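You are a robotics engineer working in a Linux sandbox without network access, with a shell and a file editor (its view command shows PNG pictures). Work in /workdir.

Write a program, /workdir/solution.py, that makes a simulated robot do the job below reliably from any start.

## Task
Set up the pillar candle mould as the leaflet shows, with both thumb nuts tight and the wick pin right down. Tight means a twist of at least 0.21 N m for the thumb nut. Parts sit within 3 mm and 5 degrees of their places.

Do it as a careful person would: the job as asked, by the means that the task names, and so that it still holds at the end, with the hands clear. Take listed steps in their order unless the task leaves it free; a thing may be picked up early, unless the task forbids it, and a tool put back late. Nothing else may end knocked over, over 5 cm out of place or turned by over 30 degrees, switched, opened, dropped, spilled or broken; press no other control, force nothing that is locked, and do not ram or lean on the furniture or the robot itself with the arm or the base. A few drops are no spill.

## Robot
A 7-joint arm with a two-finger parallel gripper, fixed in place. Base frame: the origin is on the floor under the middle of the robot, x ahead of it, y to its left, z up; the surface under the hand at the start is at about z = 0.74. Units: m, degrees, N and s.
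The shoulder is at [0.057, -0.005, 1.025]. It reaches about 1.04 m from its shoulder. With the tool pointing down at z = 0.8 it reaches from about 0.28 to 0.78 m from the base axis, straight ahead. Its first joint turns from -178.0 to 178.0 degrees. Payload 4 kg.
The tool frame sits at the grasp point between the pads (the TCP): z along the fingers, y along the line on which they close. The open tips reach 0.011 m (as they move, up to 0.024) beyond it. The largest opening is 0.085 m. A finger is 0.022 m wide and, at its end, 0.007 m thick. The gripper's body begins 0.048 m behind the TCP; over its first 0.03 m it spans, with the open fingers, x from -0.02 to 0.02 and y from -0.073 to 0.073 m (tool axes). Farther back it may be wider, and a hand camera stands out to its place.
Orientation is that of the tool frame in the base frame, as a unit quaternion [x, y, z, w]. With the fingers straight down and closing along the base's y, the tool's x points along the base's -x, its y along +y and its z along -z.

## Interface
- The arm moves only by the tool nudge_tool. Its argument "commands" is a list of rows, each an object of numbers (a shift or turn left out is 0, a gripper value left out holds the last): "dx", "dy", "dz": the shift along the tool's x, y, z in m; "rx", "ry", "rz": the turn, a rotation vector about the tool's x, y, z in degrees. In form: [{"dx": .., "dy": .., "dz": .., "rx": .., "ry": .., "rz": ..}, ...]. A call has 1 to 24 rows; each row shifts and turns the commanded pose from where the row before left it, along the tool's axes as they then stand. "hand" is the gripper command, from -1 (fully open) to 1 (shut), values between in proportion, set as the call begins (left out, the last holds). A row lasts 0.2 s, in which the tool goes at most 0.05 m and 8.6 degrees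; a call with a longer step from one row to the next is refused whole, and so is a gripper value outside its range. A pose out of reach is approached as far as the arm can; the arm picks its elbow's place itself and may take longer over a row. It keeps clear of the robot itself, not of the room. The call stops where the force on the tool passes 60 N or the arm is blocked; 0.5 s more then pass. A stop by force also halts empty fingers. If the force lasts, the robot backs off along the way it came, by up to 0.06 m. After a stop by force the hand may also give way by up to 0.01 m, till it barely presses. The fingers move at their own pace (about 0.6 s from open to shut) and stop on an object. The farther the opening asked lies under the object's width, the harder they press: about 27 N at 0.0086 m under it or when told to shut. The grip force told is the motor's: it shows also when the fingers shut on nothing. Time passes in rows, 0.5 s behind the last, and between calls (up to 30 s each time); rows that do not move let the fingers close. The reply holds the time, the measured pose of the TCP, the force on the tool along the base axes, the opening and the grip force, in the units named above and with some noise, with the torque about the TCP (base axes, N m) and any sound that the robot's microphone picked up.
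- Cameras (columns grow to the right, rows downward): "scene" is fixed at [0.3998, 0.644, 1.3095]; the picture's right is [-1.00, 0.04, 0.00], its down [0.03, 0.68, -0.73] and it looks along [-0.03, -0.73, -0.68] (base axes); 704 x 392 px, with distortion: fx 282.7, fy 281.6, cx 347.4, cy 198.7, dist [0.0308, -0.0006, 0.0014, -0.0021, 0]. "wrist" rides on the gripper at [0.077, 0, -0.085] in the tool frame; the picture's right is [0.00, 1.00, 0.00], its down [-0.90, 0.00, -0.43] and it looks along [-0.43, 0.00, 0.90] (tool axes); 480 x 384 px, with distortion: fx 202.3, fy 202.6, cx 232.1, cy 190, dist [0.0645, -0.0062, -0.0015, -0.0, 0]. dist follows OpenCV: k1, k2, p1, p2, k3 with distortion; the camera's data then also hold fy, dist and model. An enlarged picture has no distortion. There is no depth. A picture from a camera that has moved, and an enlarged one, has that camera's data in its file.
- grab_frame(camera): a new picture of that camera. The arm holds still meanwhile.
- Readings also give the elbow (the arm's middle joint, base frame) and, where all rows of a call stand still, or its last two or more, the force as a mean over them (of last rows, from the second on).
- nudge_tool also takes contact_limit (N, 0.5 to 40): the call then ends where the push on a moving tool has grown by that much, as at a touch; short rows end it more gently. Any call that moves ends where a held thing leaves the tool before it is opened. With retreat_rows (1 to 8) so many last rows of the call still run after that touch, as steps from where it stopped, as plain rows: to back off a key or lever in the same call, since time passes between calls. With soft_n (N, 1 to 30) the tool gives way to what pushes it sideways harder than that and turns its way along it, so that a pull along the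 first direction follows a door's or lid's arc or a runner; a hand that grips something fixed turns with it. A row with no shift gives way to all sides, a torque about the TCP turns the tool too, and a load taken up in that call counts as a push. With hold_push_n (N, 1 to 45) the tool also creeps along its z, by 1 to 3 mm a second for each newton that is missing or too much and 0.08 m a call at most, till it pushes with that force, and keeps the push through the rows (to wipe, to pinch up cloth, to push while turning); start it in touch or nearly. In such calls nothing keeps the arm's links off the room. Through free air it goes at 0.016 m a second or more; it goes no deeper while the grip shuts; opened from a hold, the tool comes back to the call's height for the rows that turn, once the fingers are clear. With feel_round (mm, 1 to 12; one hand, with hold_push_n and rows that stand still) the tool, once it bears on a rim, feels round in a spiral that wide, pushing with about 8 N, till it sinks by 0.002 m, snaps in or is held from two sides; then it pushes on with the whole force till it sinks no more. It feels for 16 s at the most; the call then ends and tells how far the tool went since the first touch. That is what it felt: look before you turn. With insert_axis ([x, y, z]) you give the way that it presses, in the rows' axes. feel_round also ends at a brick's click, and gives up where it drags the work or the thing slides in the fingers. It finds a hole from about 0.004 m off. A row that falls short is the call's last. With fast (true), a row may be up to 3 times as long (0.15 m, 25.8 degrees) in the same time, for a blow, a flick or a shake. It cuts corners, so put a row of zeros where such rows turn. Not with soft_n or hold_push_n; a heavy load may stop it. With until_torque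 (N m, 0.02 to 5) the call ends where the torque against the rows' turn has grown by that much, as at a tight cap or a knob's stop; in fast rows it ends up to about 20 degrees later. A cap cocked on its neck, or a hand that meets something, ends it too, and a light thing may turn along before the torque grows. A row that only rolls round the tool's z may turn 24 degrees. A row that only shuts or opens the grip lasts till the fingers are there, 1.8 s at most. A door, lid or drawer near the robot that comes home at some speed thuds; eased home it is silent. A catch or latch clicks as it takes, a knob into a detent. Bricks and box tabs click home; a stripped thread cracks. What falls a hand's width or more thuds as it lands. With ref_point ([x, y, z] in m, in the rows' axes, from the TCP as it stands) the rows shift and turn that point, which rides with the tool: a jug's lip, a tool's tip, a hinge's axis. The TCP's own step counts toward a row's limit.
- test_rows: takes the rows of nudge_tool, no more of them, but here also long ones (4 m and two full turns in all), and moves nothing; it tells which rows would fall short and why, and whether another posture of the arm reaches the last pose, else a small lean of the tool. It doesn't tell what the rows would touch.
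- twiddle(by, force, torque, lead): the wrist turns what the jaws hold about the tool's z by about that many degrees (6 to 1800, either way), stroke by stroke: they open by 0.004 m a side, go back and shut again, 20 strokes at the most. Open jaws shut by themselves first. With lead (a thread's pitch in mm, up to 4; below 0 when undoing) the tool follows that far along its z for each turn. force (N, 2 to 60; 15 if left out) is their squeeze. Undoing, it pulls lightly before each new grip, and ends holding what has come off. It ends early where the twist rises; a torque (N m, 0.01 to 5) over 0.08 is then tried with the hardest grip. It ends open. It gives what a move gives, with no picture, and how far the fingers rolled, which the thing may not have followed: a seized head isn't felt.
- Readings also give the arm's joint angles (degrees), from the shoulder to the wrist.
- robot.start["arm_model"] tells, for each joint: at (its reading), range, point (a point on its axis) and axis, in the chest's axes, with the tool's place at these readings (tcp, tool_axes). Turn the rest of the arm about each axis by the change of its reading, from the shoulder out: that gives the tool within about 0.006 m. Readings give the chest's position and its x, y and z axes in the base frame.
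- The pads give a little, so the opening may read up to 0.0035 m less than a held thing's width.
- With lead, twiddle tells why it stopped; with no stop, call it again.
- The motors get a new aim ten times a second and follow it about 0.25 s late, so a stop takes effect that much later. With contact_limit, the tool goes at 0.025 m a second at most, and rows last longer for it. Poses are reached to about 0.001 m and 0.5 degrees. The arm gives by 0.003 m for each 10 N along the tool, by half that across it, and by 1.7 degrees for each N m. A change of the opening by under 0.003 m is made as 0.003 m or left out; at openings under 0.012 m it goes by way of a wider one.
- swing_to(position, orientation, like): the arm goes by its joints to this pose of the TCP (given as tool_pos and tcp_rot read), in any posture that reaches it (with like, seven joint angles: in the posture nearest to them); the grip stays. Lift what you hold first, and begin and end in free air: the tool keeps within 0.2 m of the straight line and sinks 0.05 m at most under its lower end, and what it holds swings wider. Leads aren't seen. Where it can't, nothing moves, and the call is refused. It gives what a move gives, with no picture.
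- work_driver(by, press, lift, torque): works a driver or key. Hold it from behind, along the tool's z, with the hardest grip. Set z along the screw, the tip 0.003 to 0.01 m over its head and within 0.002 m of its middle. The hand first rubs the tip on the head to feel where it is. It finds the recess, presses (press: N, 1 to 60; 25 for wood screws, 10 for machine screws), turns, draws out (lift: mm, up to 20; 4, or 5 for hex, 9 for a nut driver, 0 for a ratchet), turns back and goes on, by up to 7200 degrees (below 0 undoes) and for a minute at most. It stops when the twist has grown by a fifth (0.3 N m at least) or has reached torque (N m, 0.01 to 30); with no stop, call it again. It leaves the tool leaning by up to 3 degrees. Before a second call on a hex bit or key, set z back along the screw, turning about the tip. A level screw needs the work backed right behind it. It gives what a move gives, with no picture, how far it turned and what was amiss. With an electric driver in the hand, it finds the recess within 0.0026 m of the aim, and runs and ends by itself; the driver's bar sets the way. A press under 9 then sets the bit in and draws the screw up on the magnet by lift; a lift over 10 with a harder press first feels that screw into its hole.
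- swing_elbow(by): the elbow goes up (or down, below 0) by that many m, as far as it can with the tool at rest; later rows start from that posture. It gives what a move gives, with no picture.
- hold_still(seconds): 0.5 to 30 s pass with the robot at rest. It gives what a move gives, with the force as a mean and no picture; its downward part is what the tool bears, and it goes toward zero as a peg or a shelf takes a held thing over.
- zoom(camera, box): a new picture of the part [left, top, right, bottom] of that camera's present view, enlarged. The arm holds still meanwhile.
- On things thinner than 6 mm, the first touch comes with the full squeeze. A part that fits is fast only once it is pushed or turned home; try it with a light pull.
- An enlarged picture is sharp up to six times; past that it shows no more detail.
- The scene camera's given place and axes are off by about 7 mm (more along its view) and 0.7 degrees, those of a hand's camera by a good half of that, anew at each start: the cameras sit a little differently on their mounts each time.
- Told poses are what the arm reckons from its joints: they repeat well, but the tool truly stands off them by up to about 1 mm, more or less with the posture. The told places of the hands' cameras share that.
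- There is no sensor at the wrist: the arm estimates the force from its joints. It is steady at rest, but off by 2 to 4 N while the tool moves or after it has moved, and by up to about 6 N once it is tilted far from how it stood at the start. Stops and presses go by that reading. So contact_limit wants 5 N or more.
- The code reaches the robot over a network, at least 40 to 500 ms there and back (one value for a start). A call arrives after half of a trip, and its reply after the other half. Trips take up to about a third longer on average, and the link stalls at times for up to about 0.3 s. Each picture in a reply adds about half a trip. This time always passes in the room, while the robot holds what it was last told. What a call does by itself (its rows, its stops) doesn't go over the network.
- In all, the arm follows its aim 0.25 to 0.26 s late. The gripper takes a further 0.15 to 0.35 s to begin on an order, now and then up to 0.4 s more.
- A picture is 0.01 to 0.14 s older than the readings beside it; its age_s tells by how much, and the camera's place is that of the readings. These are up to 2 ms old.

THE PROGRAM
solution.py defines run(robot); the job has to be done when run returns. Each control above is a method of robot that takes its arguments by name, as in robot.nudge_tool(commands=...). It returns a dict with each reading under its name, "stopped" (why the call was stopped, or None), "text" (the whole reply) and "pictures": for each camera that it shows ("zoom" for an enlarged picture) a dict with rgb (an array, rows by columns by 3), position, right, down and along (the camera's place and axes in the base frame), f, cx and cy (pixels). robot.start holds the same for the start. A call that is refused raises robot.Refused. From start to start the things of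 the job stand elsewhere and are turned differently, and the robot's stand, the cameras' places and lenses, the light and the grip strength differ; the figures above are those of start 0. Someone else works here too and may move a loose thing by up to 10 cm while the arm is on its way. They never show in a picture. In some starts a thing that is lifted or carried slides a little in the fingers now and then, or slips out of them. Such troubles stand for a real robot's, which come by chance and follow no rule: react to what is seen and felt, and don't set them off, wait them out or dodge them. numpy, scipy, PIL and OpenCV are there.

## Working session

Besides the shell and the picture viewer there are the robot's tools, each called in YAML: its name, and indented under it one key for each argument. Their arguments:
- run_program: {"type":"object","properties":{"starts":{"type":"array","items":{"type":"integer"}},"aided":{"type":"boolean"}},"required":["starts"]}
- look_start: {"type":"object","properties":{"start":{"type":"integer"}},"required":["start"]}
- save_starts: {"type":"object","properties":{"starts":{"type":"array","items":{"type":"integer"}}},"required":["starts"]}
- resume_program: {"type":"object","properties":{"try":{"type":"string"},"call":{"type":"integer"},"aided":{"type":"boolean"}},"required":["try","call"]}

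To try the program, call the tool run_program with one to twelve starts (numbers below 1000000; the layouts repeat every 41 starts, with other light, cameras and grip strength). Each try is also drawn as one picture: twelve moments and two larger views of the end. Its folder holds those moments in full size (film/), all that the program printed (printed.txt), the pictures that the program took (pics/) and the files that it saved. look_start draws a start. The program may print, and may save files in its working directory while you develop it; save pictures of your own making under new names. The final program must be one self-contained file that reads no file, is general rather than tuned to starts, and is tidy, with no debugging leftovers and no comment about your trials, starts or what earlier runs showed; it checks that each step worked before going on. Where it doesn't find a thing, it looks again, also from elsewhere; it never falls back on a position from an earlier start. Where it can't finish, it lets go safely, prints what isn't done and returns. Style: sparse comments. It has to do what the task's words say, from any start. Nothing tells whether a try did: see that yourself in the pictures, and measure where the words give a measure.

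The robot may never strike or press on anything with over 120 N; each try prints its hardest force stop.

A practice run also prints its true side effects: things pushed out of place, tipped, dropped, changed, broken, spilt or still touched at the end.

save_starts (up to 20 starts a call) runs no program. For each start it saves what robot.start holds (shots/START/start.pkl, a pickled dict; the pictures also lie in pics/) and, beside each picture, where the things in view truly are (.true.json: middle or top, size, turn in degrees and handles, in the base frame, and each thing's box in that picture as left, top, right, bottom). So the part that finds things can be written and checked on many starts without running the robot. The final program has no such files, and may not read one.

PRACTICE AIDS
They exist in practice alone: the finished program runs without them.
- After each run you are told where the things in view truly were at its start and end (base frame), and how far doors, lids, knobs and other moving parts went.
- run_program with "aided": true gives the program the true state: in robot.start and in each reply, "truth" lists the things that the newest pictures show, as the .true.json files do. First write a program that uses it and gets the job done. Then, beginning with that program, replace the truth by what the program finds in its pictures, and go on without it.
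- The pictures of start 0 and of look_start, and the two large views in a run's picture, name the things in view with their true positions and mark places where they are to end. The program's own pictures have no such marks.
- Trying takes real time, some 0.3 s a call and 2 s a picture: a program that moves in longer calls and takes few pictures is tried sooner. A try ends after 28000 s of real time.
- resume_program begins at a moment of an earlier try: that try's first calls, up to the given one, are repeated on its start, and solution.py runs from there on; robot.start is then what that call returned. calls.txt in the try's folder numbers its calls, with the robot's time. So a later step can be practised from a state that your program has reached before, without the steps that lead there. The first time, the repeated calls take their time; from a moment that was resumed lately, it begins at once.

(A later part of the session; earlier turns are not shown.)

run_program:
  starts: [0]

```text
start 0: the program ran to its end; ended at 115 s after 139 calls; force stops 0; side effects: none; picture: runs/004_start0/film.png
truly, at the start (base frame, m): mould foot middle [0.597, 0.196, 0.81], turned -130.0 degrees; mould plug middle [0.354, 0.349, 0.751], turned -43.0 degrees; mould half middle [0.659, 0.393, 0.78], turned 132.0 degrees; mould clip middle [0.622, 0.051, 0.77], turned -87.0 degrees; mould half middle [0.462, 0.35, 0.78], turned 52.0 degrees; mould clip middle [0.551, 0.027, 0.77], turned -93.0 degrees; pouring collar middle [0.415, 0.443, 0.75], turned -93.0 degrees; mould bridge middle [0.42, 0.166, 0.751], turned -93.0 degrees; wick pin middle [0.559, -0.088, 0.81], turned -90.0 degrees; thumb nut middle [0.472, 0.138, 0.748], turned 96.0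 degrees; thumb nut middle [0.472, -0.049, 0.748], turned -117.0 degrees; pin block middle [0.56, -0.089, 0.76], turned -90.0 degrees
truly, at the end (base frame, m): mould foot middle [0.597, 0.196, 0.81], turned -130.0 degrees; mould plug middle [0.354, 0.349, 0.751], turned -43.0 degrees; mould half middle [0.659, 0.393, 0.78], turned 132.0 degrees; mould clip middle [0.622, 0.051, 0.77], turned -87.0 degrees; mould half middle [0.462, 0.35, 0.78], turned 52.0 degrees; mould clip middle [0.551, 0.027, 0.77], turned -93.0 degrees; pouring collar middle [0.415, 0.443, 0.75], turned -93.0 degrees; mould bridge middle [0.42, 0.166, 0.751], turned -93.0 degrees; wick pin middle [0.559, -0.088, 0.81], turned -90.0 degrees; thumb nut middle [0.472, 0.138, 0.748], turned 96.0 degrees; thumb nut middle [0.472, -0.049, 0.748], turned -117.0 degrees; pin block middle [0.56, -0.089, 0.76], turned -90.0 degrees
] 69.4 []
go [0.4   0.469 0.92 ] err [38.6 29.5 -0.7] [-0.16 -0.04 10.78] None [-0.5, 0.8, 0.6] 73.3 []
go [0.4   0.469 0.92 ] err [38.3 29.6 -0.7] [-0.16 -0.04 10.62] None [-1.3, 0.8, 0.5] 74.2 []
go [0.497 0.166 0.92 ] err [-18.6  16.5  -0.8] [-0.11 -0.34 10.44] None [1.2, 0.3, 1.2] 76.4 []
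go [0.497 0.166 0.92 ] err [-18.7  16.7  -0.3] [ 0.23 -0.23 10.55] None [0.9, 0.1, 1.1] 77.3 []
go [0.37  0.166 0.92 ] err [-16.7  39.9  -1.1] [ 0.23 -0.46 10.67] None [-0.8, 0.0, 1.2] 78.6 []
go [0.37  0.166 0.92 ] err [-16.3  39.8  -1.2] [ 0.23 -0.34 10.67] None [-0.7, 0.1, 1.1] 79.5 []
go [0.4303 0.1942 0.92  ] err [-11.9  29.2  -0.2] [ 0.16 -0.03 10.51] None [0.2, 1.3, 0.9] 81.9 []
go [0.4303 0.1942 0.92  ] err [-11.8  28.3  -1.2] [ 0.16 -0.03 10.51] None [-0.4, 1.2, 1.3] 82.8 []
go [0.405 0.192 0.92 ] err [-11.9  33.   -0.9] [-0.11 -0.2  10.46] None [1.0, 0.9, 1.1] 86.8 []
go [0.405 0.192 0.92 ] err [-11.9  33.   -0.9] [-0.11 -0.2  10.3 ] None [0.7, 1.0, 1.3] 87.7 []
go [ 0.636 -0.088  0.92 ] err [-66.9  -2.7  -0.6] [-0.23 -0.23 10.44] None [-0.8, 0.0, 0.4] 90.9 []
go [ 0.636 -0.088  0.92 ] err [-67.   -4.   -0.6] [-0.23 -0.23 10.44] None [-1.1, 0.3, 0.3] 92.6 []
go [ 0.509 -0.088  0.92 ] err [-65.2  19.1  -0.7] [ 0.11 -0.34 10.33] None [0.1, -0.1, 1.0] 93.7 []
go [ 0.509 -0.088  0.92 ] err [-64.8  19.   -1. ] [ 0.    0.   10.44] None [0.8, 0.9, 1.3] 94.7 []
go [ 0.5693 -0.0598  0.92  ] err [-66.1   6.9  -0.8] [ 0.  0. 16.] None [1.3, 0.8, 1.6] 97.1 []
go [ 0.5693 -0.0598  0.92  ] err [-66.1   6.7  -0.7] [ 0.09  0.07 16.1 ] None [1.2, 0.8, 1.8] 98.0 []
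go [ 0.544 -0.062  0.92 ] err [-65.8  13.6  -1.1] [ 0.04 -0.16 16.03] None [-0.7, 0.6, 0.5] 102.0 []
go [ 0.544 -0.062  0.92 ] err [-65.6  13.4  -1.1] [-0.11 -0.2  16.03] None [-1.0, 0.8, 1.2] 102.9 []
go [ 0.549 -0.049  0.92 ] err [-61.8  12.2  -0.7] [-0.23 -0.23 15.87] None [-1.6, 0.4, 1.2] 105.0 []
go [ 0.549 -0.049  0.92 ] err [-62.1  12.   -0.6] [-0.11 -0.34 15.98] None [-1.5, 0.1, 1.5] 105.9 []
go [ 0.422 -0.049  0.92 ] err [-57.4  45.9  -1.3] [ 0.11 -0.57 15.98] None [0.5, 1.3, 1.6] 107.1 []
go [ 0.422 -0.049  0.92 ] err [-56.9  46.1  -1.3] [ 0.   -0.23 15.98] None [0.5, 1.8, 1.8] 108.0 []
go [ 0.4823 -0.0208  0.92  ] err [-51.6  29.7  -0.9] [ 1.000e-02 -4.100e-01  1.574e+01] None [-1.4, 0.7, 1.2] 110.4 []
go [ 0.4823 -0.0208  0.92  ] err [-51.6  28.9  -1. ] [ 0.1  -0.35 16.  ] None [-0.9, 0.3, 1.3] 111.3 []
go [ 0.457 -0.023  0.92 ] err [-51.3  35.6  -1.5] [ 0.    0.   16.03] None [-0.4, 1.8, 1.0] 115.2 []
```

```bash
cd /workdir; head -42 runs/004_start0/printed.txt | cut -c1-130; cat > dev/mm.py <<'E'
import sys,cv2,numpy as np,glob,os
# mm.py dir ncols [-r] names...
d=sys.argv[1]; n=int(sys.argv[2]); names=sys.argv[3:]; rot=False; sc=1
if names[0]=='-r': rot=True; names=names[1:]
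if names[0].startswith('-s'): sc=float(names[0][2:]); names=names[1:]
ims=[]
for x in names:
    for f in sorted(glob.glob(os.path.join(d,x+'.png'))):
        im=cv2.imread(f)
        if rot: im=im[::-1,::-1].copy()
        if sc!=1: im=cv2.resize(im,None,fx=sc,fy=sc,interpolation=cv2.INTER_AREA if sc<1 else cv2.INTER_CUBIC)
        cv2.putText(im,os.path.basename(f)[:-4],(3,14),0,0.5,(255,0,255),1); ims.append(im)
h=max(i.shape[0] for i in ims); w=max(i.shape[1] for i in ims)
ims=[cv2.copyMakeBorder(i,0,h-i.shape[0],0,w-i.shape[1],0) for i in ims]
while len(ims)%n: ims.append(ims[0]*0)
cv2.imwrite('/workdir/dev/v.png',np.vstack([np.hstack(ims[i:i+n]) for i in range(0,len(ims),n)]))
E
python3 dev/mm.py runs/004_start0 4 -r 'lz*'
```

```text
go [0.68 0.21 1.08] err [-0.3  0.7 -1. ] [ 0.09 -0.04 -0.13] None [0.0, -0.1, 1.5] 1.9 []
go [0.68 0.21 0.92] err [-1.   0.8 -0.3] [ 0.   -0.15  0.  ] None [-0.4, -0.5, 1.6] 4.2 []
go [0.674 0.196 0.92 ] err [ 0.  -0.1 -0.3] [ 0.11  0.   -0.11] None [0.2, 1.2, 1.0] 5.5 []
go [0.674 0.196 0.92 ] err [-0.3  0.1 -0.2] [ 0.11  0.   -0.11] None [0.0, 1.1, 1.0] 6.5 []
go [0.547 0.196 0.92 ] err [-1.   0.  -0.2] [ 0.11 -0.11 -0.11] None [1.2, 0.6, 1.9] 7.8 []
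go [0.547 0.196 0.92 ] err [-0.5  0.2 -0.2] [ 0.11  0.   -0.11] None [1.0, 0.8, 2.1] 8.7 []
go [0.6073 0.2242 0.92  ] err [-11.   -3.4  -0.2] [ 0.23 -0.12 10.16] None [0.2, 1.1, 1.3] 11.4 []
go [0.6073 0.2242 0.92  ] err [-10.8  -3.6  -0.3] [ 0.48 -0.08 10.25] None [0.0, 0.4, 0.6] 12.3 []
go [0.582 0.222 0.92 ] err [-10.2   0.7   0.3] [-0.06 -0.1  10.62] None [0.6, 1.0, 0.8] 16.2 []
go [0.582 0.222 0.92 ] err [-10.1   0.7   0.1] [-0.06 -0.1  10.46] None [0.6, 1.1, 0.9] 17.2 []
go [0.431 0.349 0.92 ] err [14.5 26.1 -0.9] [ 0.   -0.46 10.55] None [0.0, -0.3, 1.2] 19.3 []
go [0.431 0.349 0.92 ] err [14.8 25.7 -0.9] [ 0.   -0.34 10.67] None [0.1, -0.3, 1.4] 20.2 []
go [0.304 0.349 0.92 ] err [16.7 49.1 -0.3] [ 0.   -0.23 10.44] None [0.6, 0.2, 1.8] 21.6 []
go [0.304 0.349 0.92 ] err [17.2 49.  -0.7] [ 0.   -0.11 10.44] None [0.5, 0.0, 1.8] 22.5 []
go [0.3643 0.3772 0.92  ] err [21.6 37.  -1. ] [ 0.09  0.07 10.25] None [-0.9, 0.4, 1.4] 24.8 []
go [0.3643 0.3772 0.92  ] err [21.7 36.9 -0.8] [ 0.16 -0.03 10.51] None [-1.1, 0.2, 1.6] 25.8 []
go [0.339 0.375 0.92 ] err [21.6 42.2 -0.2] [ 0.14 -0.21 10.62] None [0.1, 0.6, 1.1] 29.7 []
go [0.339 0.375 0.92 ] err [21.5 42.2 -0.7] [ 0.14 -0.21 10.37] None [0.1, 0.8, 1.4] 30.6 []
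go [0.539 0.35  0.92 ] err [13.6  6.2 -0.8] [-0.34  0.34 10.33] None [0.5, 0.5, 2.3] 32.8 []
go [0.539 0.35  0.92 ] err [13.8  6.  -0.3] [-0.23  0.11 10.55] None [1.2, 0.4, 2.3] 33.7 []
go [0.412 0.35  0.92 ] err [15.1 29.5 -0.6] [-0.23  0.   10.44] None [0.3, 0.7, -0.5] 35.0 []
go [0.412 0.35  0.92 ] err [15.8 29.4 -0.8] [-0.23  0.11 10.44] None [0.2, 0.7, -0.5] 35.9 []
go [0.4723 0.3782 0.92  ] err [20.3 18.4 -1.1] [ 0.13 -0.19 10.41] None [-0.4, -0.1, 2.1] 38.3 []
go [0.4723 0.3782 0.92  ] err [20.3 18.2 -0.3] [ 0.13 -0.19 10.41] None [-0.1, 0.3, 1.8] 39.2 []
go [0.447 0.376 0.92 ] err [19.6 22.2 -1.1] [-0.07 -0.36 10.62] None [0.0, -0.3, 0.8] 43.1 []
go [0.447 0.376 0.92 ] err [19.9 22.2 -0.9] [-0.17 -0.3  10.46] None [0.1, -0.2, 0.8] 44.0 []
go [0.628 0.027 0.92 ] err [-46.2  -4.7  -0.2] [-0.46  0.11 10.44] None [-1.3, 0.3, 2.1] 46.4 []
go [0.628 0.027 0.92 ] err [-46.4  -4.5  -0.2] [ 0.11  0.   10.44] None [-1.6, 0.8, 1.5] 47.4 []
go [0.501 0.027 0.92 ] err [-44.6  18.3  -0.7] [ 0.23 -0.23 10.44] None [0.3, 0.9, 1.1] 48.5 []
go [0.501 0.027 0.92 ] err [-44.2  18.3  -0.6] [ 0.11  0.   10.44] None [0.3, 1.1, 0.8] 49.4 []
go [0.5613 0.0552 0.92  ] err [-39.9   8.1  -0.2] [-0.16  0.03 10.16] None [-0.3, 0.4, 0.9] 51.8 []
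go [0.5613 0.0552 0.92  ] err [-40.    7.7  -0.2] [-0.09 -0.07 10.25] None [-0.1, 0.4, 0.9] 52.7 []
go [0.536 0.053 0.92 ] err [-40.   11.7  -0.8] [ 0.04 -0.16 10.46] None [-0.1, 0.8, 1.3] 56.7 []
go [0.536 0.053 0.92 ] err [-40.   11.8  -0.8] [-0.02 -0.26 10.3 ] None [-0.1, 1.0, 1.2] 57.6 []
go [0.492 0.443 0.92 ] err [32.7 13.3  0.1] [ 0.   -0.11 10.55] None [-0.2, 1.8, 0.5] 60.7 []
go [0.492 0.443 0.92 ] err [32.1 12.9 -0.8] [ 0.   -0.11 10.67] None [0.2, 0.8, 0.8] 62.4 []
go [0.365 0.443 0.92 ] err [34.7 36.3 -0.4] [ 0.   -0.11 10.67] None [-0.2, 0.1, 1.2] 64.2 []
go [0.365 0.443 0.92 ] err [33.7 36.5 -0.6] [ 0.   -0.11 10.55] None [0.0, -0.2, 1.0] 65.9 []
go [0.4253 0.4712 0.92  ] err [37.9 25.  -0.9] [-0.09 -0.07 10.25] None [-1.2, 0.2, 1.6] 68.4 []
go [0.4253 0.4712 0.92  ] err [38.2 24.7 -0.8] [ 0.    0.   10.41] None [-1.1, 0.1, 1.4] 69.4 []
go [0.4   0.469 0.92 ] err [38.6 29.5 -0.7] [-0.16 -0.04 10.78] None [-0.5, 0.8, 0.6] 73.3 []
go [0.4   0.469 0.92 ] err [38.3 29.6 -0.7] [-0.16 -0.04 10.62] None [-1.3, 0.8, 0.5] 74.2 []
```

View /workdir/dev/v.png

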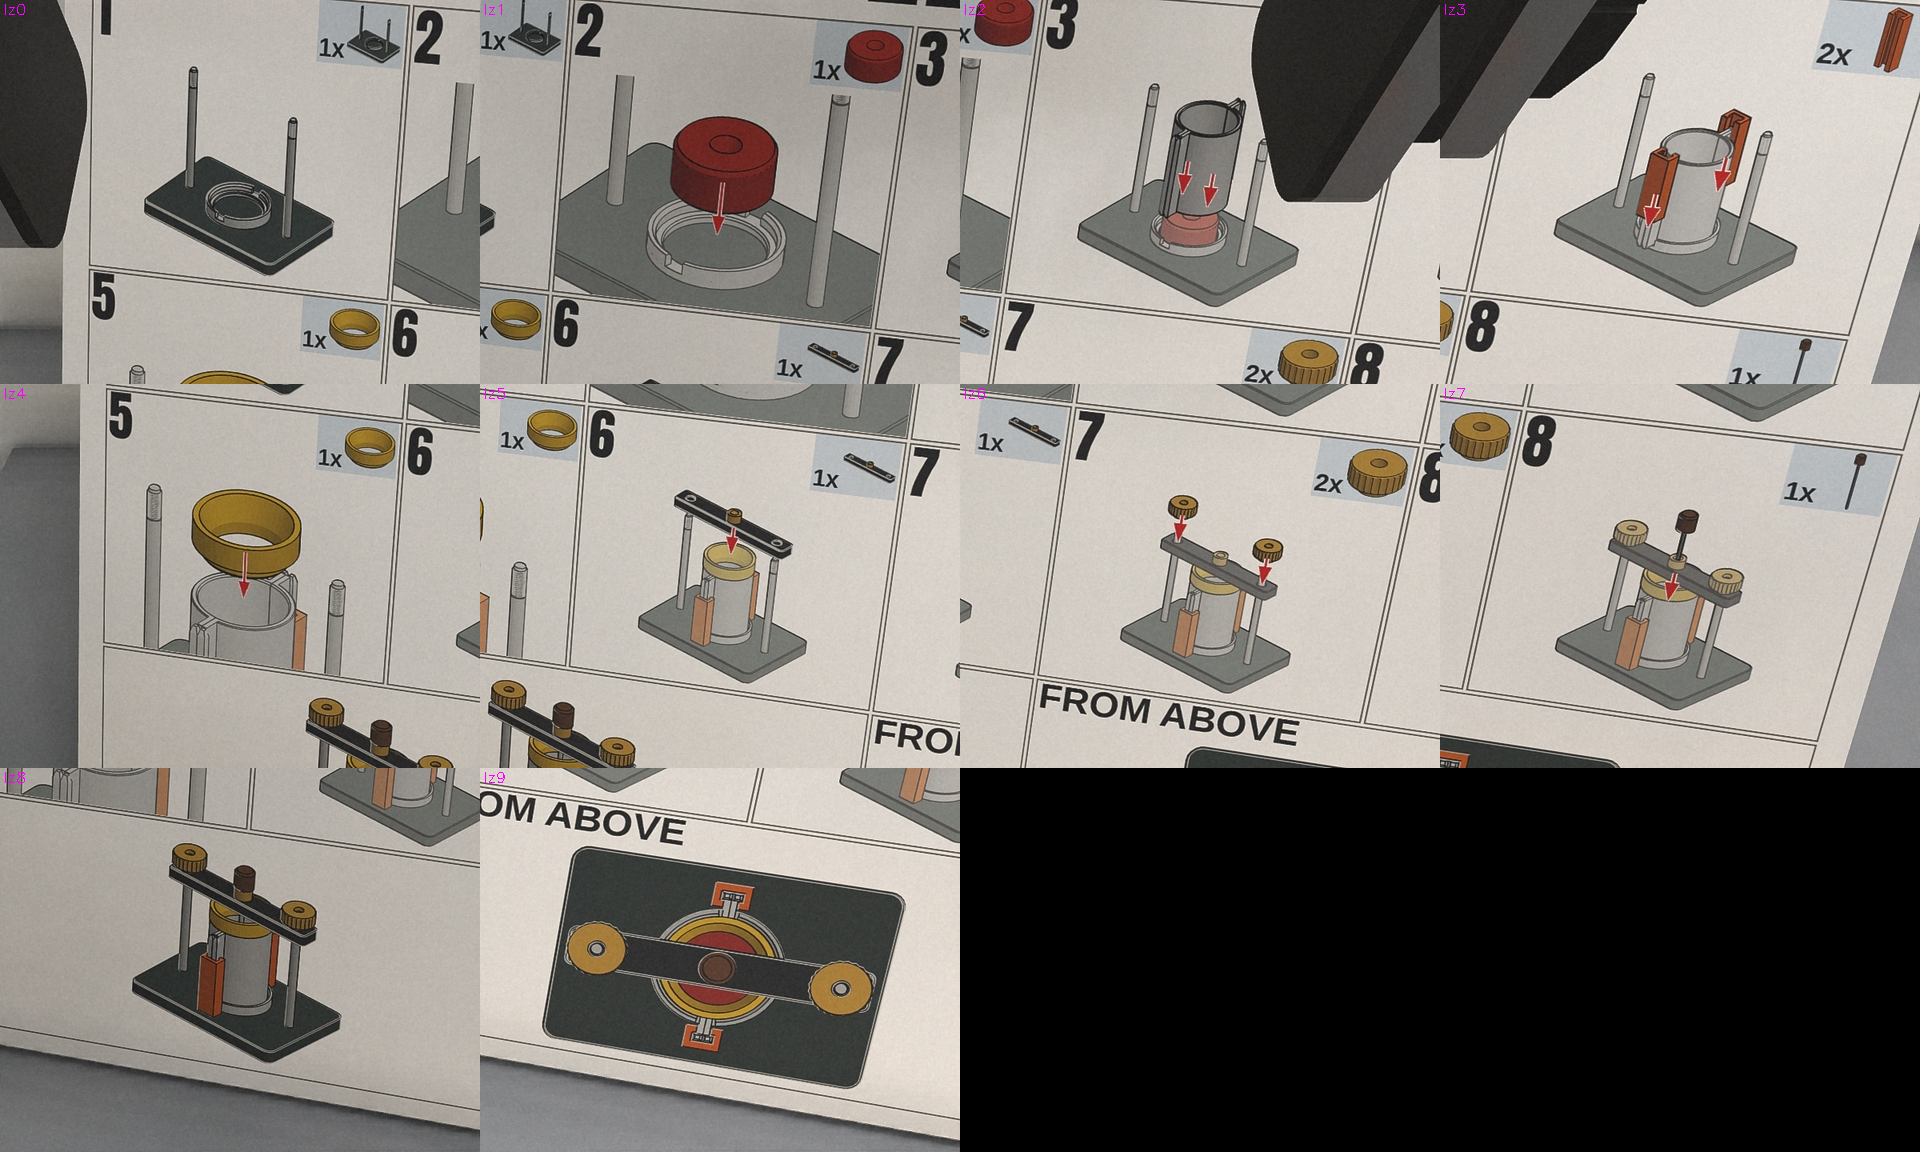

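```bash
cd /workdir; python3 dev/mm.py runs/004_start0 4 'foot?z' 'half?z' 'clip?z'
```

```text
(no output)
```

View /workdir/dev/v.png

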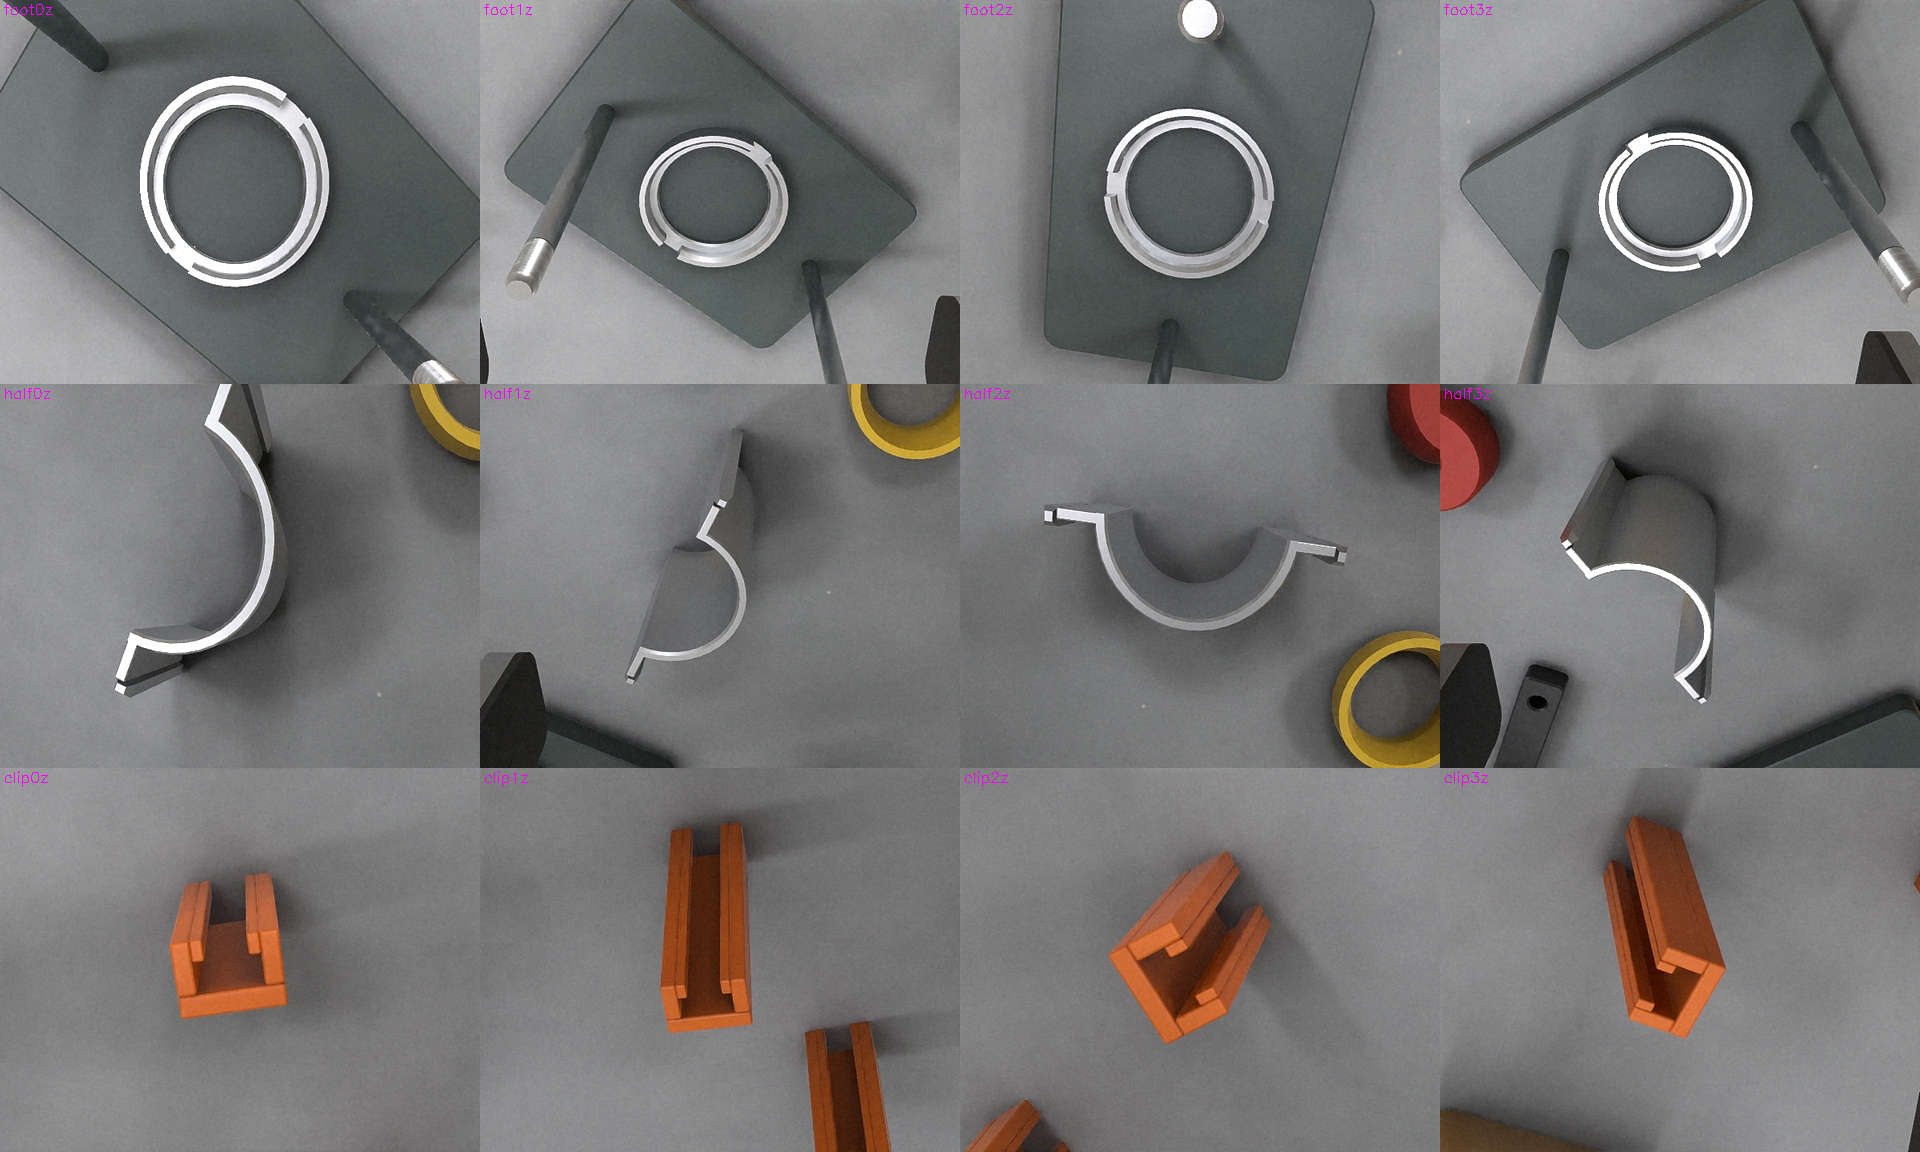

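```bash
cd /workdir; python3 dev/mm.py runs/004_start0 4 -s0.8 'plug[01]z' 'collar[01]z' 'bridge[0123]z' 'pin[01]z' 'nut[01]z'
```

```text
(no output)
```

View /workdir/dev/v.png

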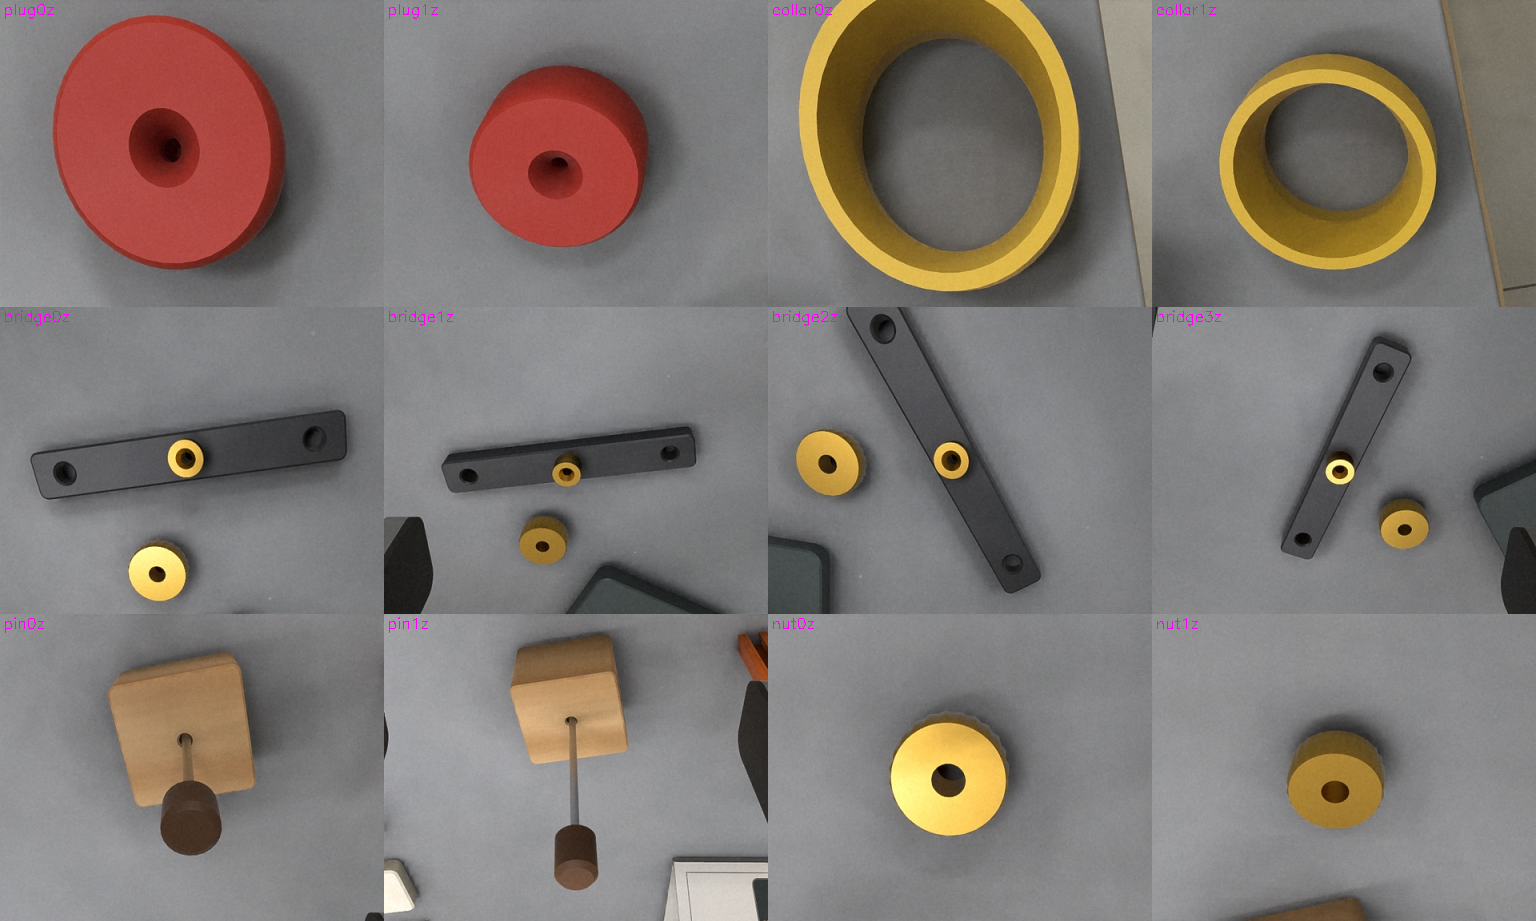

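```bash
cd /workdir; cat > dev/lay.py <<'E'
import pickle,cv2,numpy as np,json
ims=[]
col={'mould foot':(80,80,60),'mould plug':(0,0,220),'mould half':(150,150,150),'mould clip':(0,120,255),'pouring collar':(0,210,230),'mould bridge':(0,0,0),'wick pin':(20,40,90),'thumb nut':(30,160,200),'pin block':(110,160,210)}
for s in range(20):
    d=pickle.load(open(f'shots/{s}/start.pkl','rb'))
    t={}
    for c in('scene','wrist'):
        for th in json.load(open(f'shots/{s}/pics/000_{c}.true.json'))['things']:
            t[(th['name'],tuple(th['centre']))]=th
    im=np.full((330,400,3),255,np.uint8)
    f=lambda x,y:(int((0.62-y)*400),int((1.0-x)*400))
    sh=d['arm_model']['point'][0]
    cv2.circle(im,f(sh[0],sh[1]),int(0.72*400),(0,200,0));cv2.circle(im,f(sh[0],sh[1]),int(0.25*400),(0,200,0))
    rs=[]
    for k,th in t.items():
        a=np.radians(th['yaw']);c=np.array(th['centre'][:2]);sx,sy=th['size'][:2]
        R=np.array([[np.cos(a),-np.sin(a)],[np.sin(a),np.cos(a)]])
        P=[f(*(c+R@np.array([i*sx/2,j*sy/2]))) for i,j in((1,1),(1,-1),(-1,-1),(-1,1))]
        if th['name'] in col:
            cv2.fillPoly(im,[np.array(P)],col[th['name']]); rs.append((round(float(np.hypot(c[0]-sh[0],c[1]-sh[1])),3),th['name']))
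            if th['name'] in('mould half','mould clip'): cv2.line(im,f(*c),f(*(c+R[:,0]*0.04)),(255,0,0))
        else: cv2.polylines(im,[np.array(P)],True,(255,0,255))
    cv2.putText(im,str(s),(5,20),0,0.7,(0,0,255),2); ims.append(cv2.copyMakeBorder(im,1,0,1,0,0))
    ft=[th for th in t.values() if th['name']=='mould foot']
    print(s,len(rs),sh,d['chest position'],max(rs),min(rs),[(x['centre'],x['yaw'],x['foot_top_z']) for x in ft],d['joint angles'])
cv2.imwrite('dev/v.png',np.vstack([np.hstack(ims[i:i+5]) for i in range(0,20,5)]))
E
python3 dev/lay.py
```

```text
0 12 [0.06, 0.0, -0.1284] [0.0, -0.0, 1.0247] (0.716, 'mould half') (0.396, 'mould bridge') [([0.597, 0.196, 0.81], -130.0, [0.74, 0.88])] [-31.2, 28.5, -62.2, 81.5, 25.1, 84.9, 149.8]
1 12 [0.06, 0.0, -0.1284] [0.0002, -0.0001, 1.0247] (0.635, 'wick pin') (0.281, 'thumb nut') [([0.546, 0.119, 0.81], -13.0, [0.74, 0.88])] [-7.3, 27.8, 37.5, 75.9, -16.6, 81.7, -136.2]
2 12 [0.06, 0.0, -0.1284] [0.0, 0.0002, 1.0247] (0.631, 'pouring collar') (0.303, 'thumb nut') [([0.516, 0.15, 0.81], -87.0, [0.74, 0.88])] [27.0, 11.3, -15.4, 89.5, 3.1, 79.5, 137.3]
3 11 [0.06, 0.0, -0.1284] [0.0, -0.0001, 1.025] (0.682, 'mould plug') (0.346, 'thumb nut') [([0.508, 0.269, 0.81], -88.0, [0.74, 0.88])] [51.9, 16.3, -1.0, 88.8, 0.3, 75.0, 127.0]
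4 11 [0.06, 0.0, -0.1284] [0.0, 0.0, 1.0248] (0.815, 'mould half') (0.416, 'mould bridge') [([0.723, 0.071, 0.81], 138.0, [0.74, 0.88])] [16.8, 22.1, -22.1, 67.2, 8.2, 92.0, 142.9]
5 12 [0.06, 0.0, -0.1284] [0.0, 0.0, 1.0248] (0.698, 'mould half') (0.334, 'thumb nut') [([0.473, 0.226, 0.81], -87.0, [0.74, 0.88])] [126.0, -39.8, 79.5, 81.6, 40.4, 103.1, 141.3]
6 11 [0.06, 0.0, -0.1284] [0.0001, -0.0001, 1.0248] (0.692, 'mould half') (0.322, 'thumb nut') [([0.579, 0.325, 0.81], 121.0, [0.74, 0.88])] [38.7, 26.3, -7.1, 68.6, 3.2, 85.2, 134.7]
7 11 [0.06, 0.0, -0.1284] [-0.0001, 0.0001, 1.0247] (0.708, 'mould half') (0.31, 'thumb nut') [([0.603, 0.142, 0.81], 4.0, [0.74, 0.88])] [52.2, 3.1, -0.4, 90.4, -0.1, 86.4, 127.4]
8 12 [0.06, 0.0, -0.1284] [-0.0002, 0.0, 1.0248] (0.748, 'mould half') (0.476, 'thumb nut') [([0.731, 0.217, 0.81], -91.0, [0.74, 0.88])] [0.7, 28.8, 39.5, 80.0, -18.2, 77.6, -140.8]
9 11 [0.06, 0.0, -0.1284] [0.0, -0.0001, 1.0249] (0.693, 'pouring collar') (0.317, 'thumb nut') [([0.539, 0.218, 0.81], -99.0, [0.74, 0.88])] [61.2, 4.2, -0.9, 88.4, 0.0, 87.3, 117.9]
10 11 [0.06, 0.0, -0.1284] [-0.0, -0.0001, 1.0248] (0.692, 'mould foot') (0.436, 'mould half') [([0.644, 0.371, 0.81], -39.0, [0.74, 0.88])] [78.3, 23.4, 1.1, 78.6, -0.4, 78.2, 102.8]
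11 11 [0.06, 0.0, -0.1284] [0.0001, -0.0001, 1.0247] (0.597, 'mould half') (0.338, 'thumb nut') [([0.423, -0.181, 0.81], 81.0, [0.74, 0.88])] [46.8, 2.5, -0.1, 90.7, -0.1, 86.7, 133.1]
12 11 [0.06, 0.0, -0.1284] [0.0001, 0.0002, 1.0249] (0.682, 'pouring collar') (0.399, 'mould plug') [([0.598, 0.196, 0.81], -101.0, [0.74, 0.88])] [61.0, 4.1, -0.4, 88.5, 0.1, 87.3, 118.6]
13 11 [0.06, 0.0, -0.1284] [-0.0001, 0.0, 1.0249] (0.699, 'mould clip') (0.372, 'thumb nut') [([0.669, 0.151, 0.81], 3.0, [0.74, 0.88])] [60.6, 12.2, -2.4, 83.6, 0.6, 84.2, 117.1]
14 12 [0.06, 0.0, -0.1284] [-0.0, -0.0001, 1.0249] (0.593, 'mould half') (0.289, 'thumb nut') [([0.47, 0.188, 0.81], -88.0, [0.74, 0.88])] [-43.1, 35.5, -88.8, 81.8, 35.7, 96.0, 138.8]
15 12 [0.06, 0.0, -0.1284] [-0.0, 0.0002, 1.0249] (0.633, 'mould half') (0.29, 'pouring collar') [([0.462, 0.135, 0.81], -95.0, [0.74, 0.88])] [-41.3, 31.0, -79.7, 77.9, 30.6, 95.1, 146.2]
16 12 [0.06, 0.0, -0.1284] [0.0001, -0.0, 1.0249] (0.709, 'mould half') (0.345, 'mould plug') [([0.593, 0.121, 0.81], -13.0, [0.74, 0.88])] [-1.7, 14.3, 36.5, 86.8, -8.5, 81.7, -141.4]
17 12 [0.06, 0.0, -0.1284] [-0.0001, 0.0001, 1.0248] (0.737, 'mould half') (0.393, 'thumb nut') [([0.683, 0.226, 0.81], 87.0, [0.74, 0.88])] [-40.5, 25.8, -64.3, 92.4, 23.7, 77.0, 152.8]
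18 11 [0.06, 0.0, -0.1284] [-0.0, -0.0001, 1.0247] (0.709, 'mould half') (0.366, 'thumb nut') [([0.607, 0.153, 0.81], 92.0, [0.74, 0.88])] [-28.6, 23.0, -66.4, 77.7, 20.9, 92.5, 144.9]
19 12 [0.06, 0.0, -0.1284] [0.0001, 0.0, 1.0248] (0.625, 'pin block') (0.372, 'mould bridge') [([0.636, 0.066, 0.81], 172.0, [0.74, 0.88])] [-17.8, 27.4, 27.7, 77.5, -12.6, 78.1, -134.6]
```

View /workdir/dev/v.png

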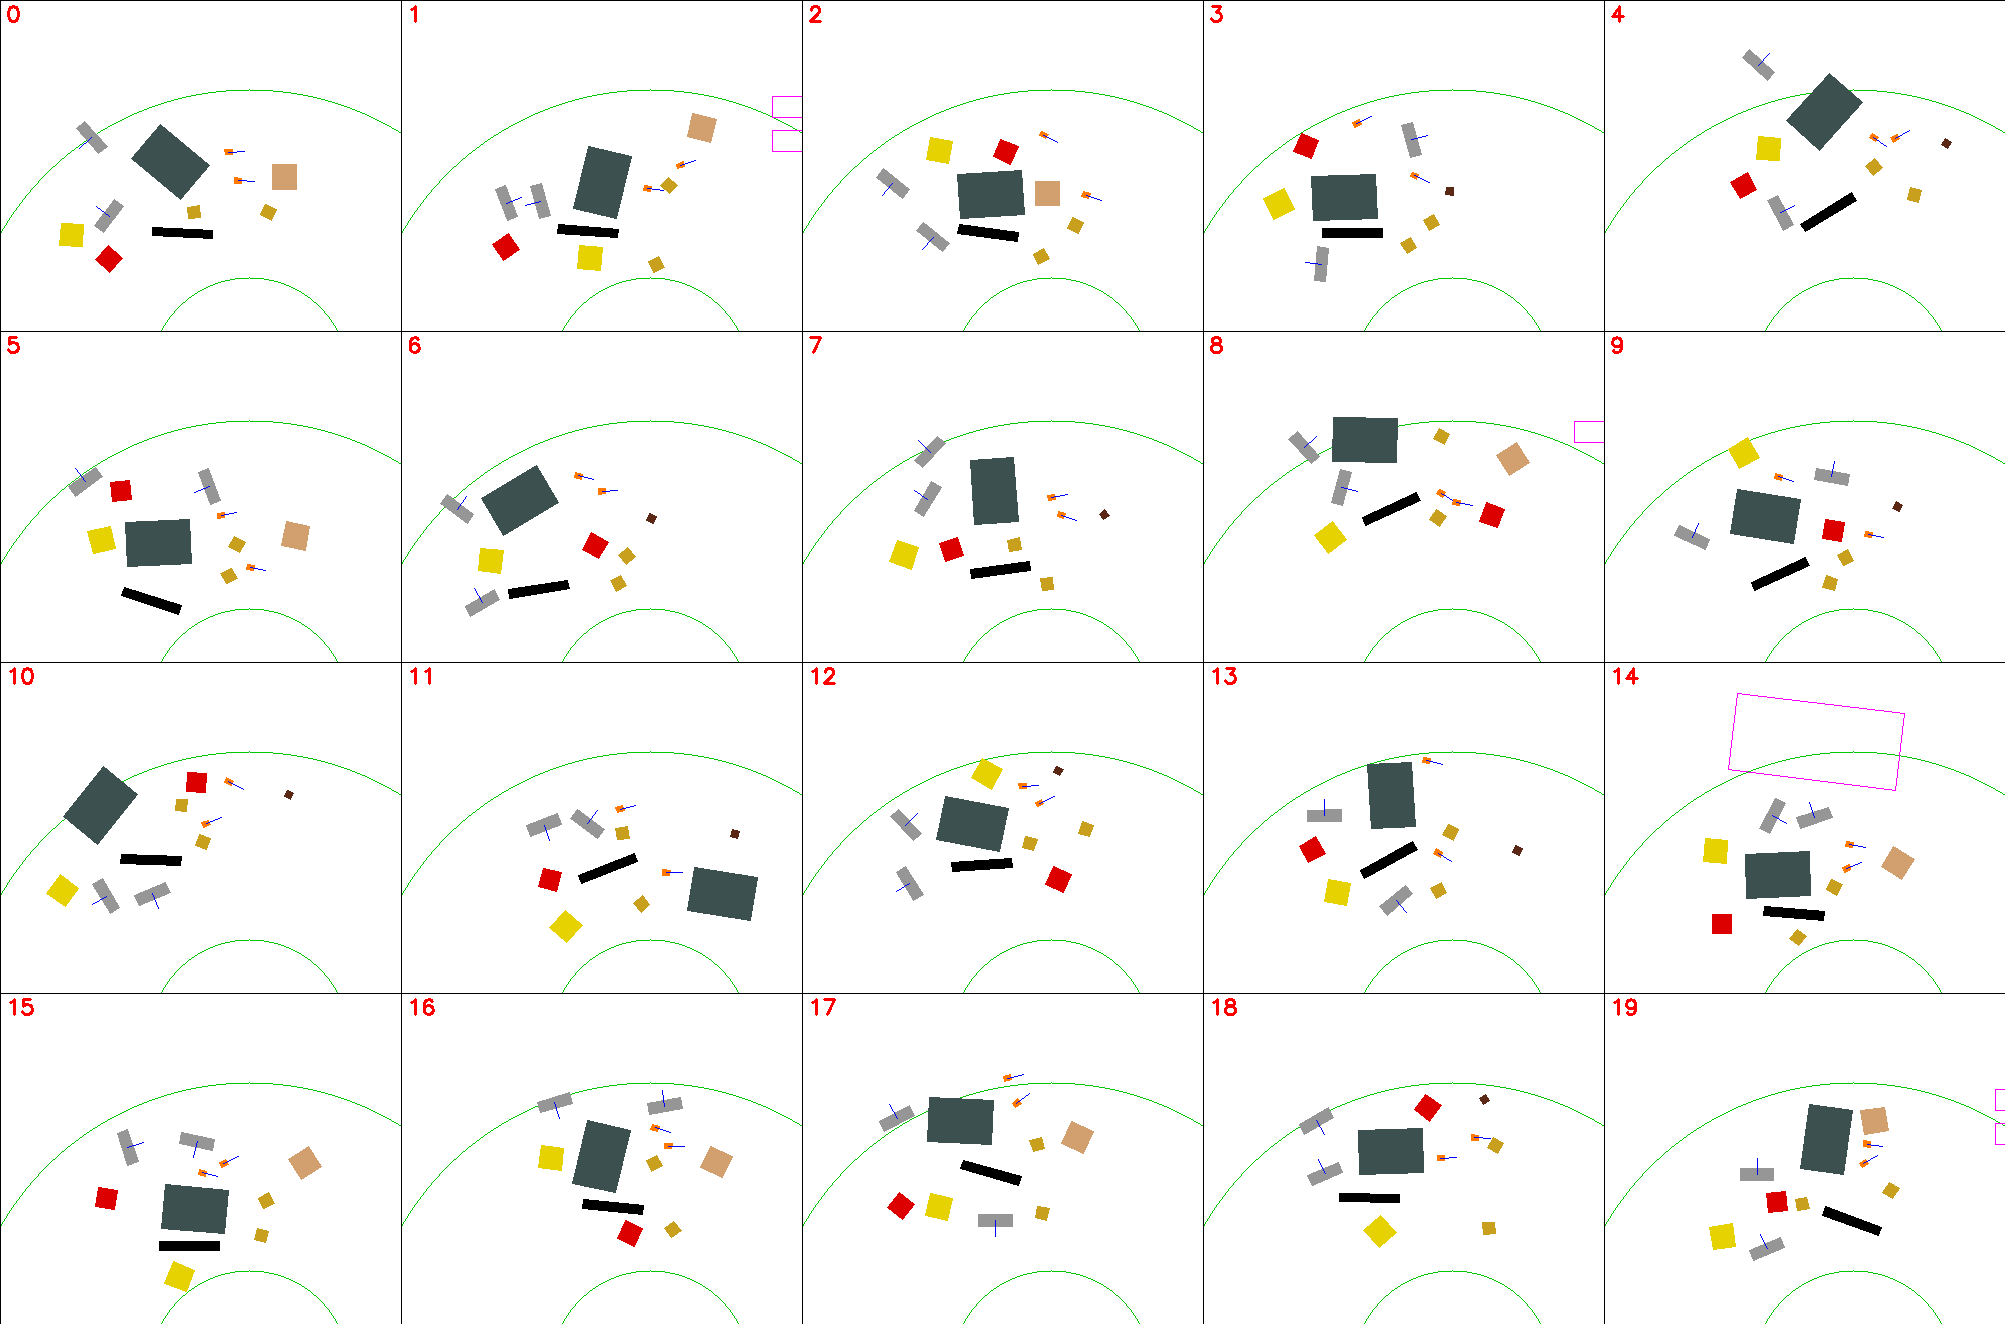

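```bash
cd /workdir; cat > dev/base.py <<'E'
import numpy as np, cv2, pickle, json
from scipy.spatial.transform import Rotation as Rot
SH=np.array([0.06,0.0])
def az(p): return np.degrees(np.arctan2(p[1]-SH[1],p[0]-SH[0]))
def wrap(a): return (a+180)%360-180
def down(psi=0.0, pitch=0.0):
    return (Rot.from_euler('z', psi, degrees=True)*Rot.from_euler('y', pitch, degrees=True)).as_matrix() @ np.diag([1.,-1,-1])
def psi_of(R): return np.degrees(np.arctan2(R[0,1],-R[1,1]))
class Arm:
    def __init__(s, robot):
        s.r=robot; s.take(robot.start)
    def take(s, rep):
        s.rep=rep
        if 'tool_pos' in rep:
            s.p=np.array(rep['tool_pos']); s.R=Rot.from_quat(rep['tcp_rot']).as_matrix(); s.q=rep['joint angles']; s.w=rep['gripper_width']
        return rep
    def rows(s,p,R,step=0.045,turn=8.0):
        p0,R0=s.p,s.R
        a0=wrap(psi_of(R0)-az(p0)); a0=s.q[6]+wrap(a0-s.q[6]); a1=wrap(psi_of(R)-az(p))
        dpsi=a1+az(p)-a0-az(p0)
        T=lambda a:Rot.from_euler('z',a,degrees=True).as_matrix()
        rv=Rot.from_matrix((T(dpsi)@R0).T@R).as_rotvec()
        n=int(max(1,np.ceil(np.linalg.norm(p-p0)/step),np.ceil((abs(dpsi)+np.degrees(np.linalg.norm(rv)))/turn)))
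        out=[]; Ra=R0
        for i in range(1,n+1):
            Rb=T(dpsi*i/n)@R0@Rot.from_rotvec(rv*i/n).as_matrix()
            d=Ra.T@(p-p0)/n; r=Rot.from_matrix(Ra.T@Rb).as_rotvec(degrees=True); Ra=Rb
            out.append(dict(zip(('dx','dy','dz','rx','ry','rz'),map(float,(*d,*r)))))
        return out
    def go(s,p,R=None,step=0.045,**kw):
        p=np.array(p,float); R=s.R if R is None else R
        rows=s.rows(p,R,step)
        for i in range(0,len(rows),24):
            rep=s.take(s.r.nudge_tool(commands=rows[i:i+24],**kw))
            if rep['stopped']: break
        print('go',p.round(4),'err',((s.p-p)*1000).round(1),np.degrees(Rot.from_matrix(R.T@s.R).as_rotvec()).round(2),rep['stopped'],rep['force'],rep['time_s'],s.q,s.w)
        return rep
    def home(s,p,psi):
        a=az(p)
        rep=s.take(s.r.swing_to(position=list(p),orientation=list(Rot.from_matrix(down(psi)).as_quat()),like=[a,15,0,88,0,77,wrap(psi-a)]))
        print(rep['text'])
    def hand(s,w):
        rep=s.take(s.r.nudge_tool(commands=[{}],hand=float(np.clip(1-2*w/0.085,-1,1))))
        print('hand',w,s.w,rep['finger_force'],rep['time_s']); return rep
    def snap(s,name,box=None,cam='wrist'):
        rep=s.r.zoom(camera=cam,box=box) if box is not None else s.r.grab_frame(camera=cam)
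        pic=rep['pictures']['zoom' if box is not None else cam]
        pic=dict(pic); pic['tool_pos']=s.p; pic['tool_R']=s.R; pic['q']=s.q; pic['w']=s.w
        pickle.dump(pic,open(name+'.pkl','wb')); cv2.imwrite(name+'.png',pic['rgb'][:,:,::-1])
        return rep
def proj(pic,P):
    d=np.atleast_2d(P)-pic['position']
    x=d@pic['right']/(d@pic['along']); y=d@pic['down']/(d@pic['along'])
    if 'dist' in pic and pic['dist'] is not None:
        k1,k2,p1,p2,k3=pic['dist']; r2=x*x+y*y; g=1+k1*r2+k2*r2**2+k3*r2**3
        x,y=x*g+2*p1*x*y+p2*(r2+2*x*x), y*g+p1*(r2+2*y*y)+2*p2*x*y
    return np.stack([pic['f']*x+pic['cx'],pic.get('fy',pic['f'])*y+pic['cy']],-1)
def zoomat(a,name,P,mag=6,cam='wrist'):
    w=a.r.start['pictures'][cam]; R0=Rot.from_quat(a.r.start['tcp_rot']).as_matrix(); p0=np.array(a.r.start['tool_pos'])
    c=dict(w)
    if cam=='wrist':
        T=a.R@R0.T
        c['position']=a.p+T@(w['position']-p0)
        for k in('right','down','along'): c[k]=T@w[k]
    H,W=w['rgb'].shape[:2]
    u,v=proj(c,np.array(P))[0]; hw,hh=W/2/mag,H/2/mag
    u=np.clip(u,hw,W-hw); v=np.clip(v,hh,H-hh)
    return a.snap(name,[int(u-hw),int(v-hh),int(u+hw),int(v+hh)],cam)
E
cat dev/base.py > solution.py; cat >> solution.py <<'E'
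def run(robot):
    a=Arm(robot)
    a.home([0.45,0.2,1.05],0)
    for k,(psi,w) in enumerate([(0,0.085),(90,0.085),(90,0.03),(90,0.005),(-90,0.06),(0,0.02)]):
        a.go([0.45,0.35,1.0],down(psi)); a.hand(w)
        zoomat(a,f'grip{k}',[0.45,0.35,1.06],2.2,'scene'); a.snap(f'gripw{k}'); a.snap(f'gripz{k}',[120,160,360,352])
    a.hand(0.085)
    a.go([0.5,0.2,0.95],down(0))
    for d in (0.001,0.0005,0.0005,0.0002,0.0002,-0.0005,-0.0005,-0.001):
        a.go(a.p+[d,0,0],down(0))
    for d in (0.001,0.0005,0.0005,0.0002,0.0002,-0.0005,-0.0005,-0.001):
        a.go(a.p+[0,d,0],down(0))
    print(robot.test_rows(commands=[{'dx':0.4}]))
    T={'foot':[0.597,0.196,0.755],'half':[0.462,0.35,0.80],'bridge':[0.42,0.166,0.751],'clip':[0.551,0.027,0.79],'pin':[0.559,-0.088,0.82],'nut':[0.472,-0.049,0.748],'plug':[0.354,0.349,0.751],'collar':[0.415,0.443,0.75]}
    for n,P in T.items():
        P=np.array(P)
        for k,(off,side,rel,z) in enumerate([(0.0,0,-150,0.93),(0.05,0,-75,0.92),(-0.02,0,0,0.97),(0.02,0.0,75,0.92),(0.0,0,150,0.93),(-0.03,0.15,90,0.915)]):
            if k<5 and n in('nut','plug','collar') and k%2: continue
            R=down(az(P)+rel)
            p=np.array([P[0],P[1],z])-R@np.array([off,side,0])
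            a.go(p,R)
            zoomat(a,f'{n}{k}',P,{'foot':2.2,'bridge':3,'half':3.5,'pin':3}.get(n,6))
            if n=='foot': zoomat(a,f'ring{k}',P,6)
E
```

```text
(no output)
```

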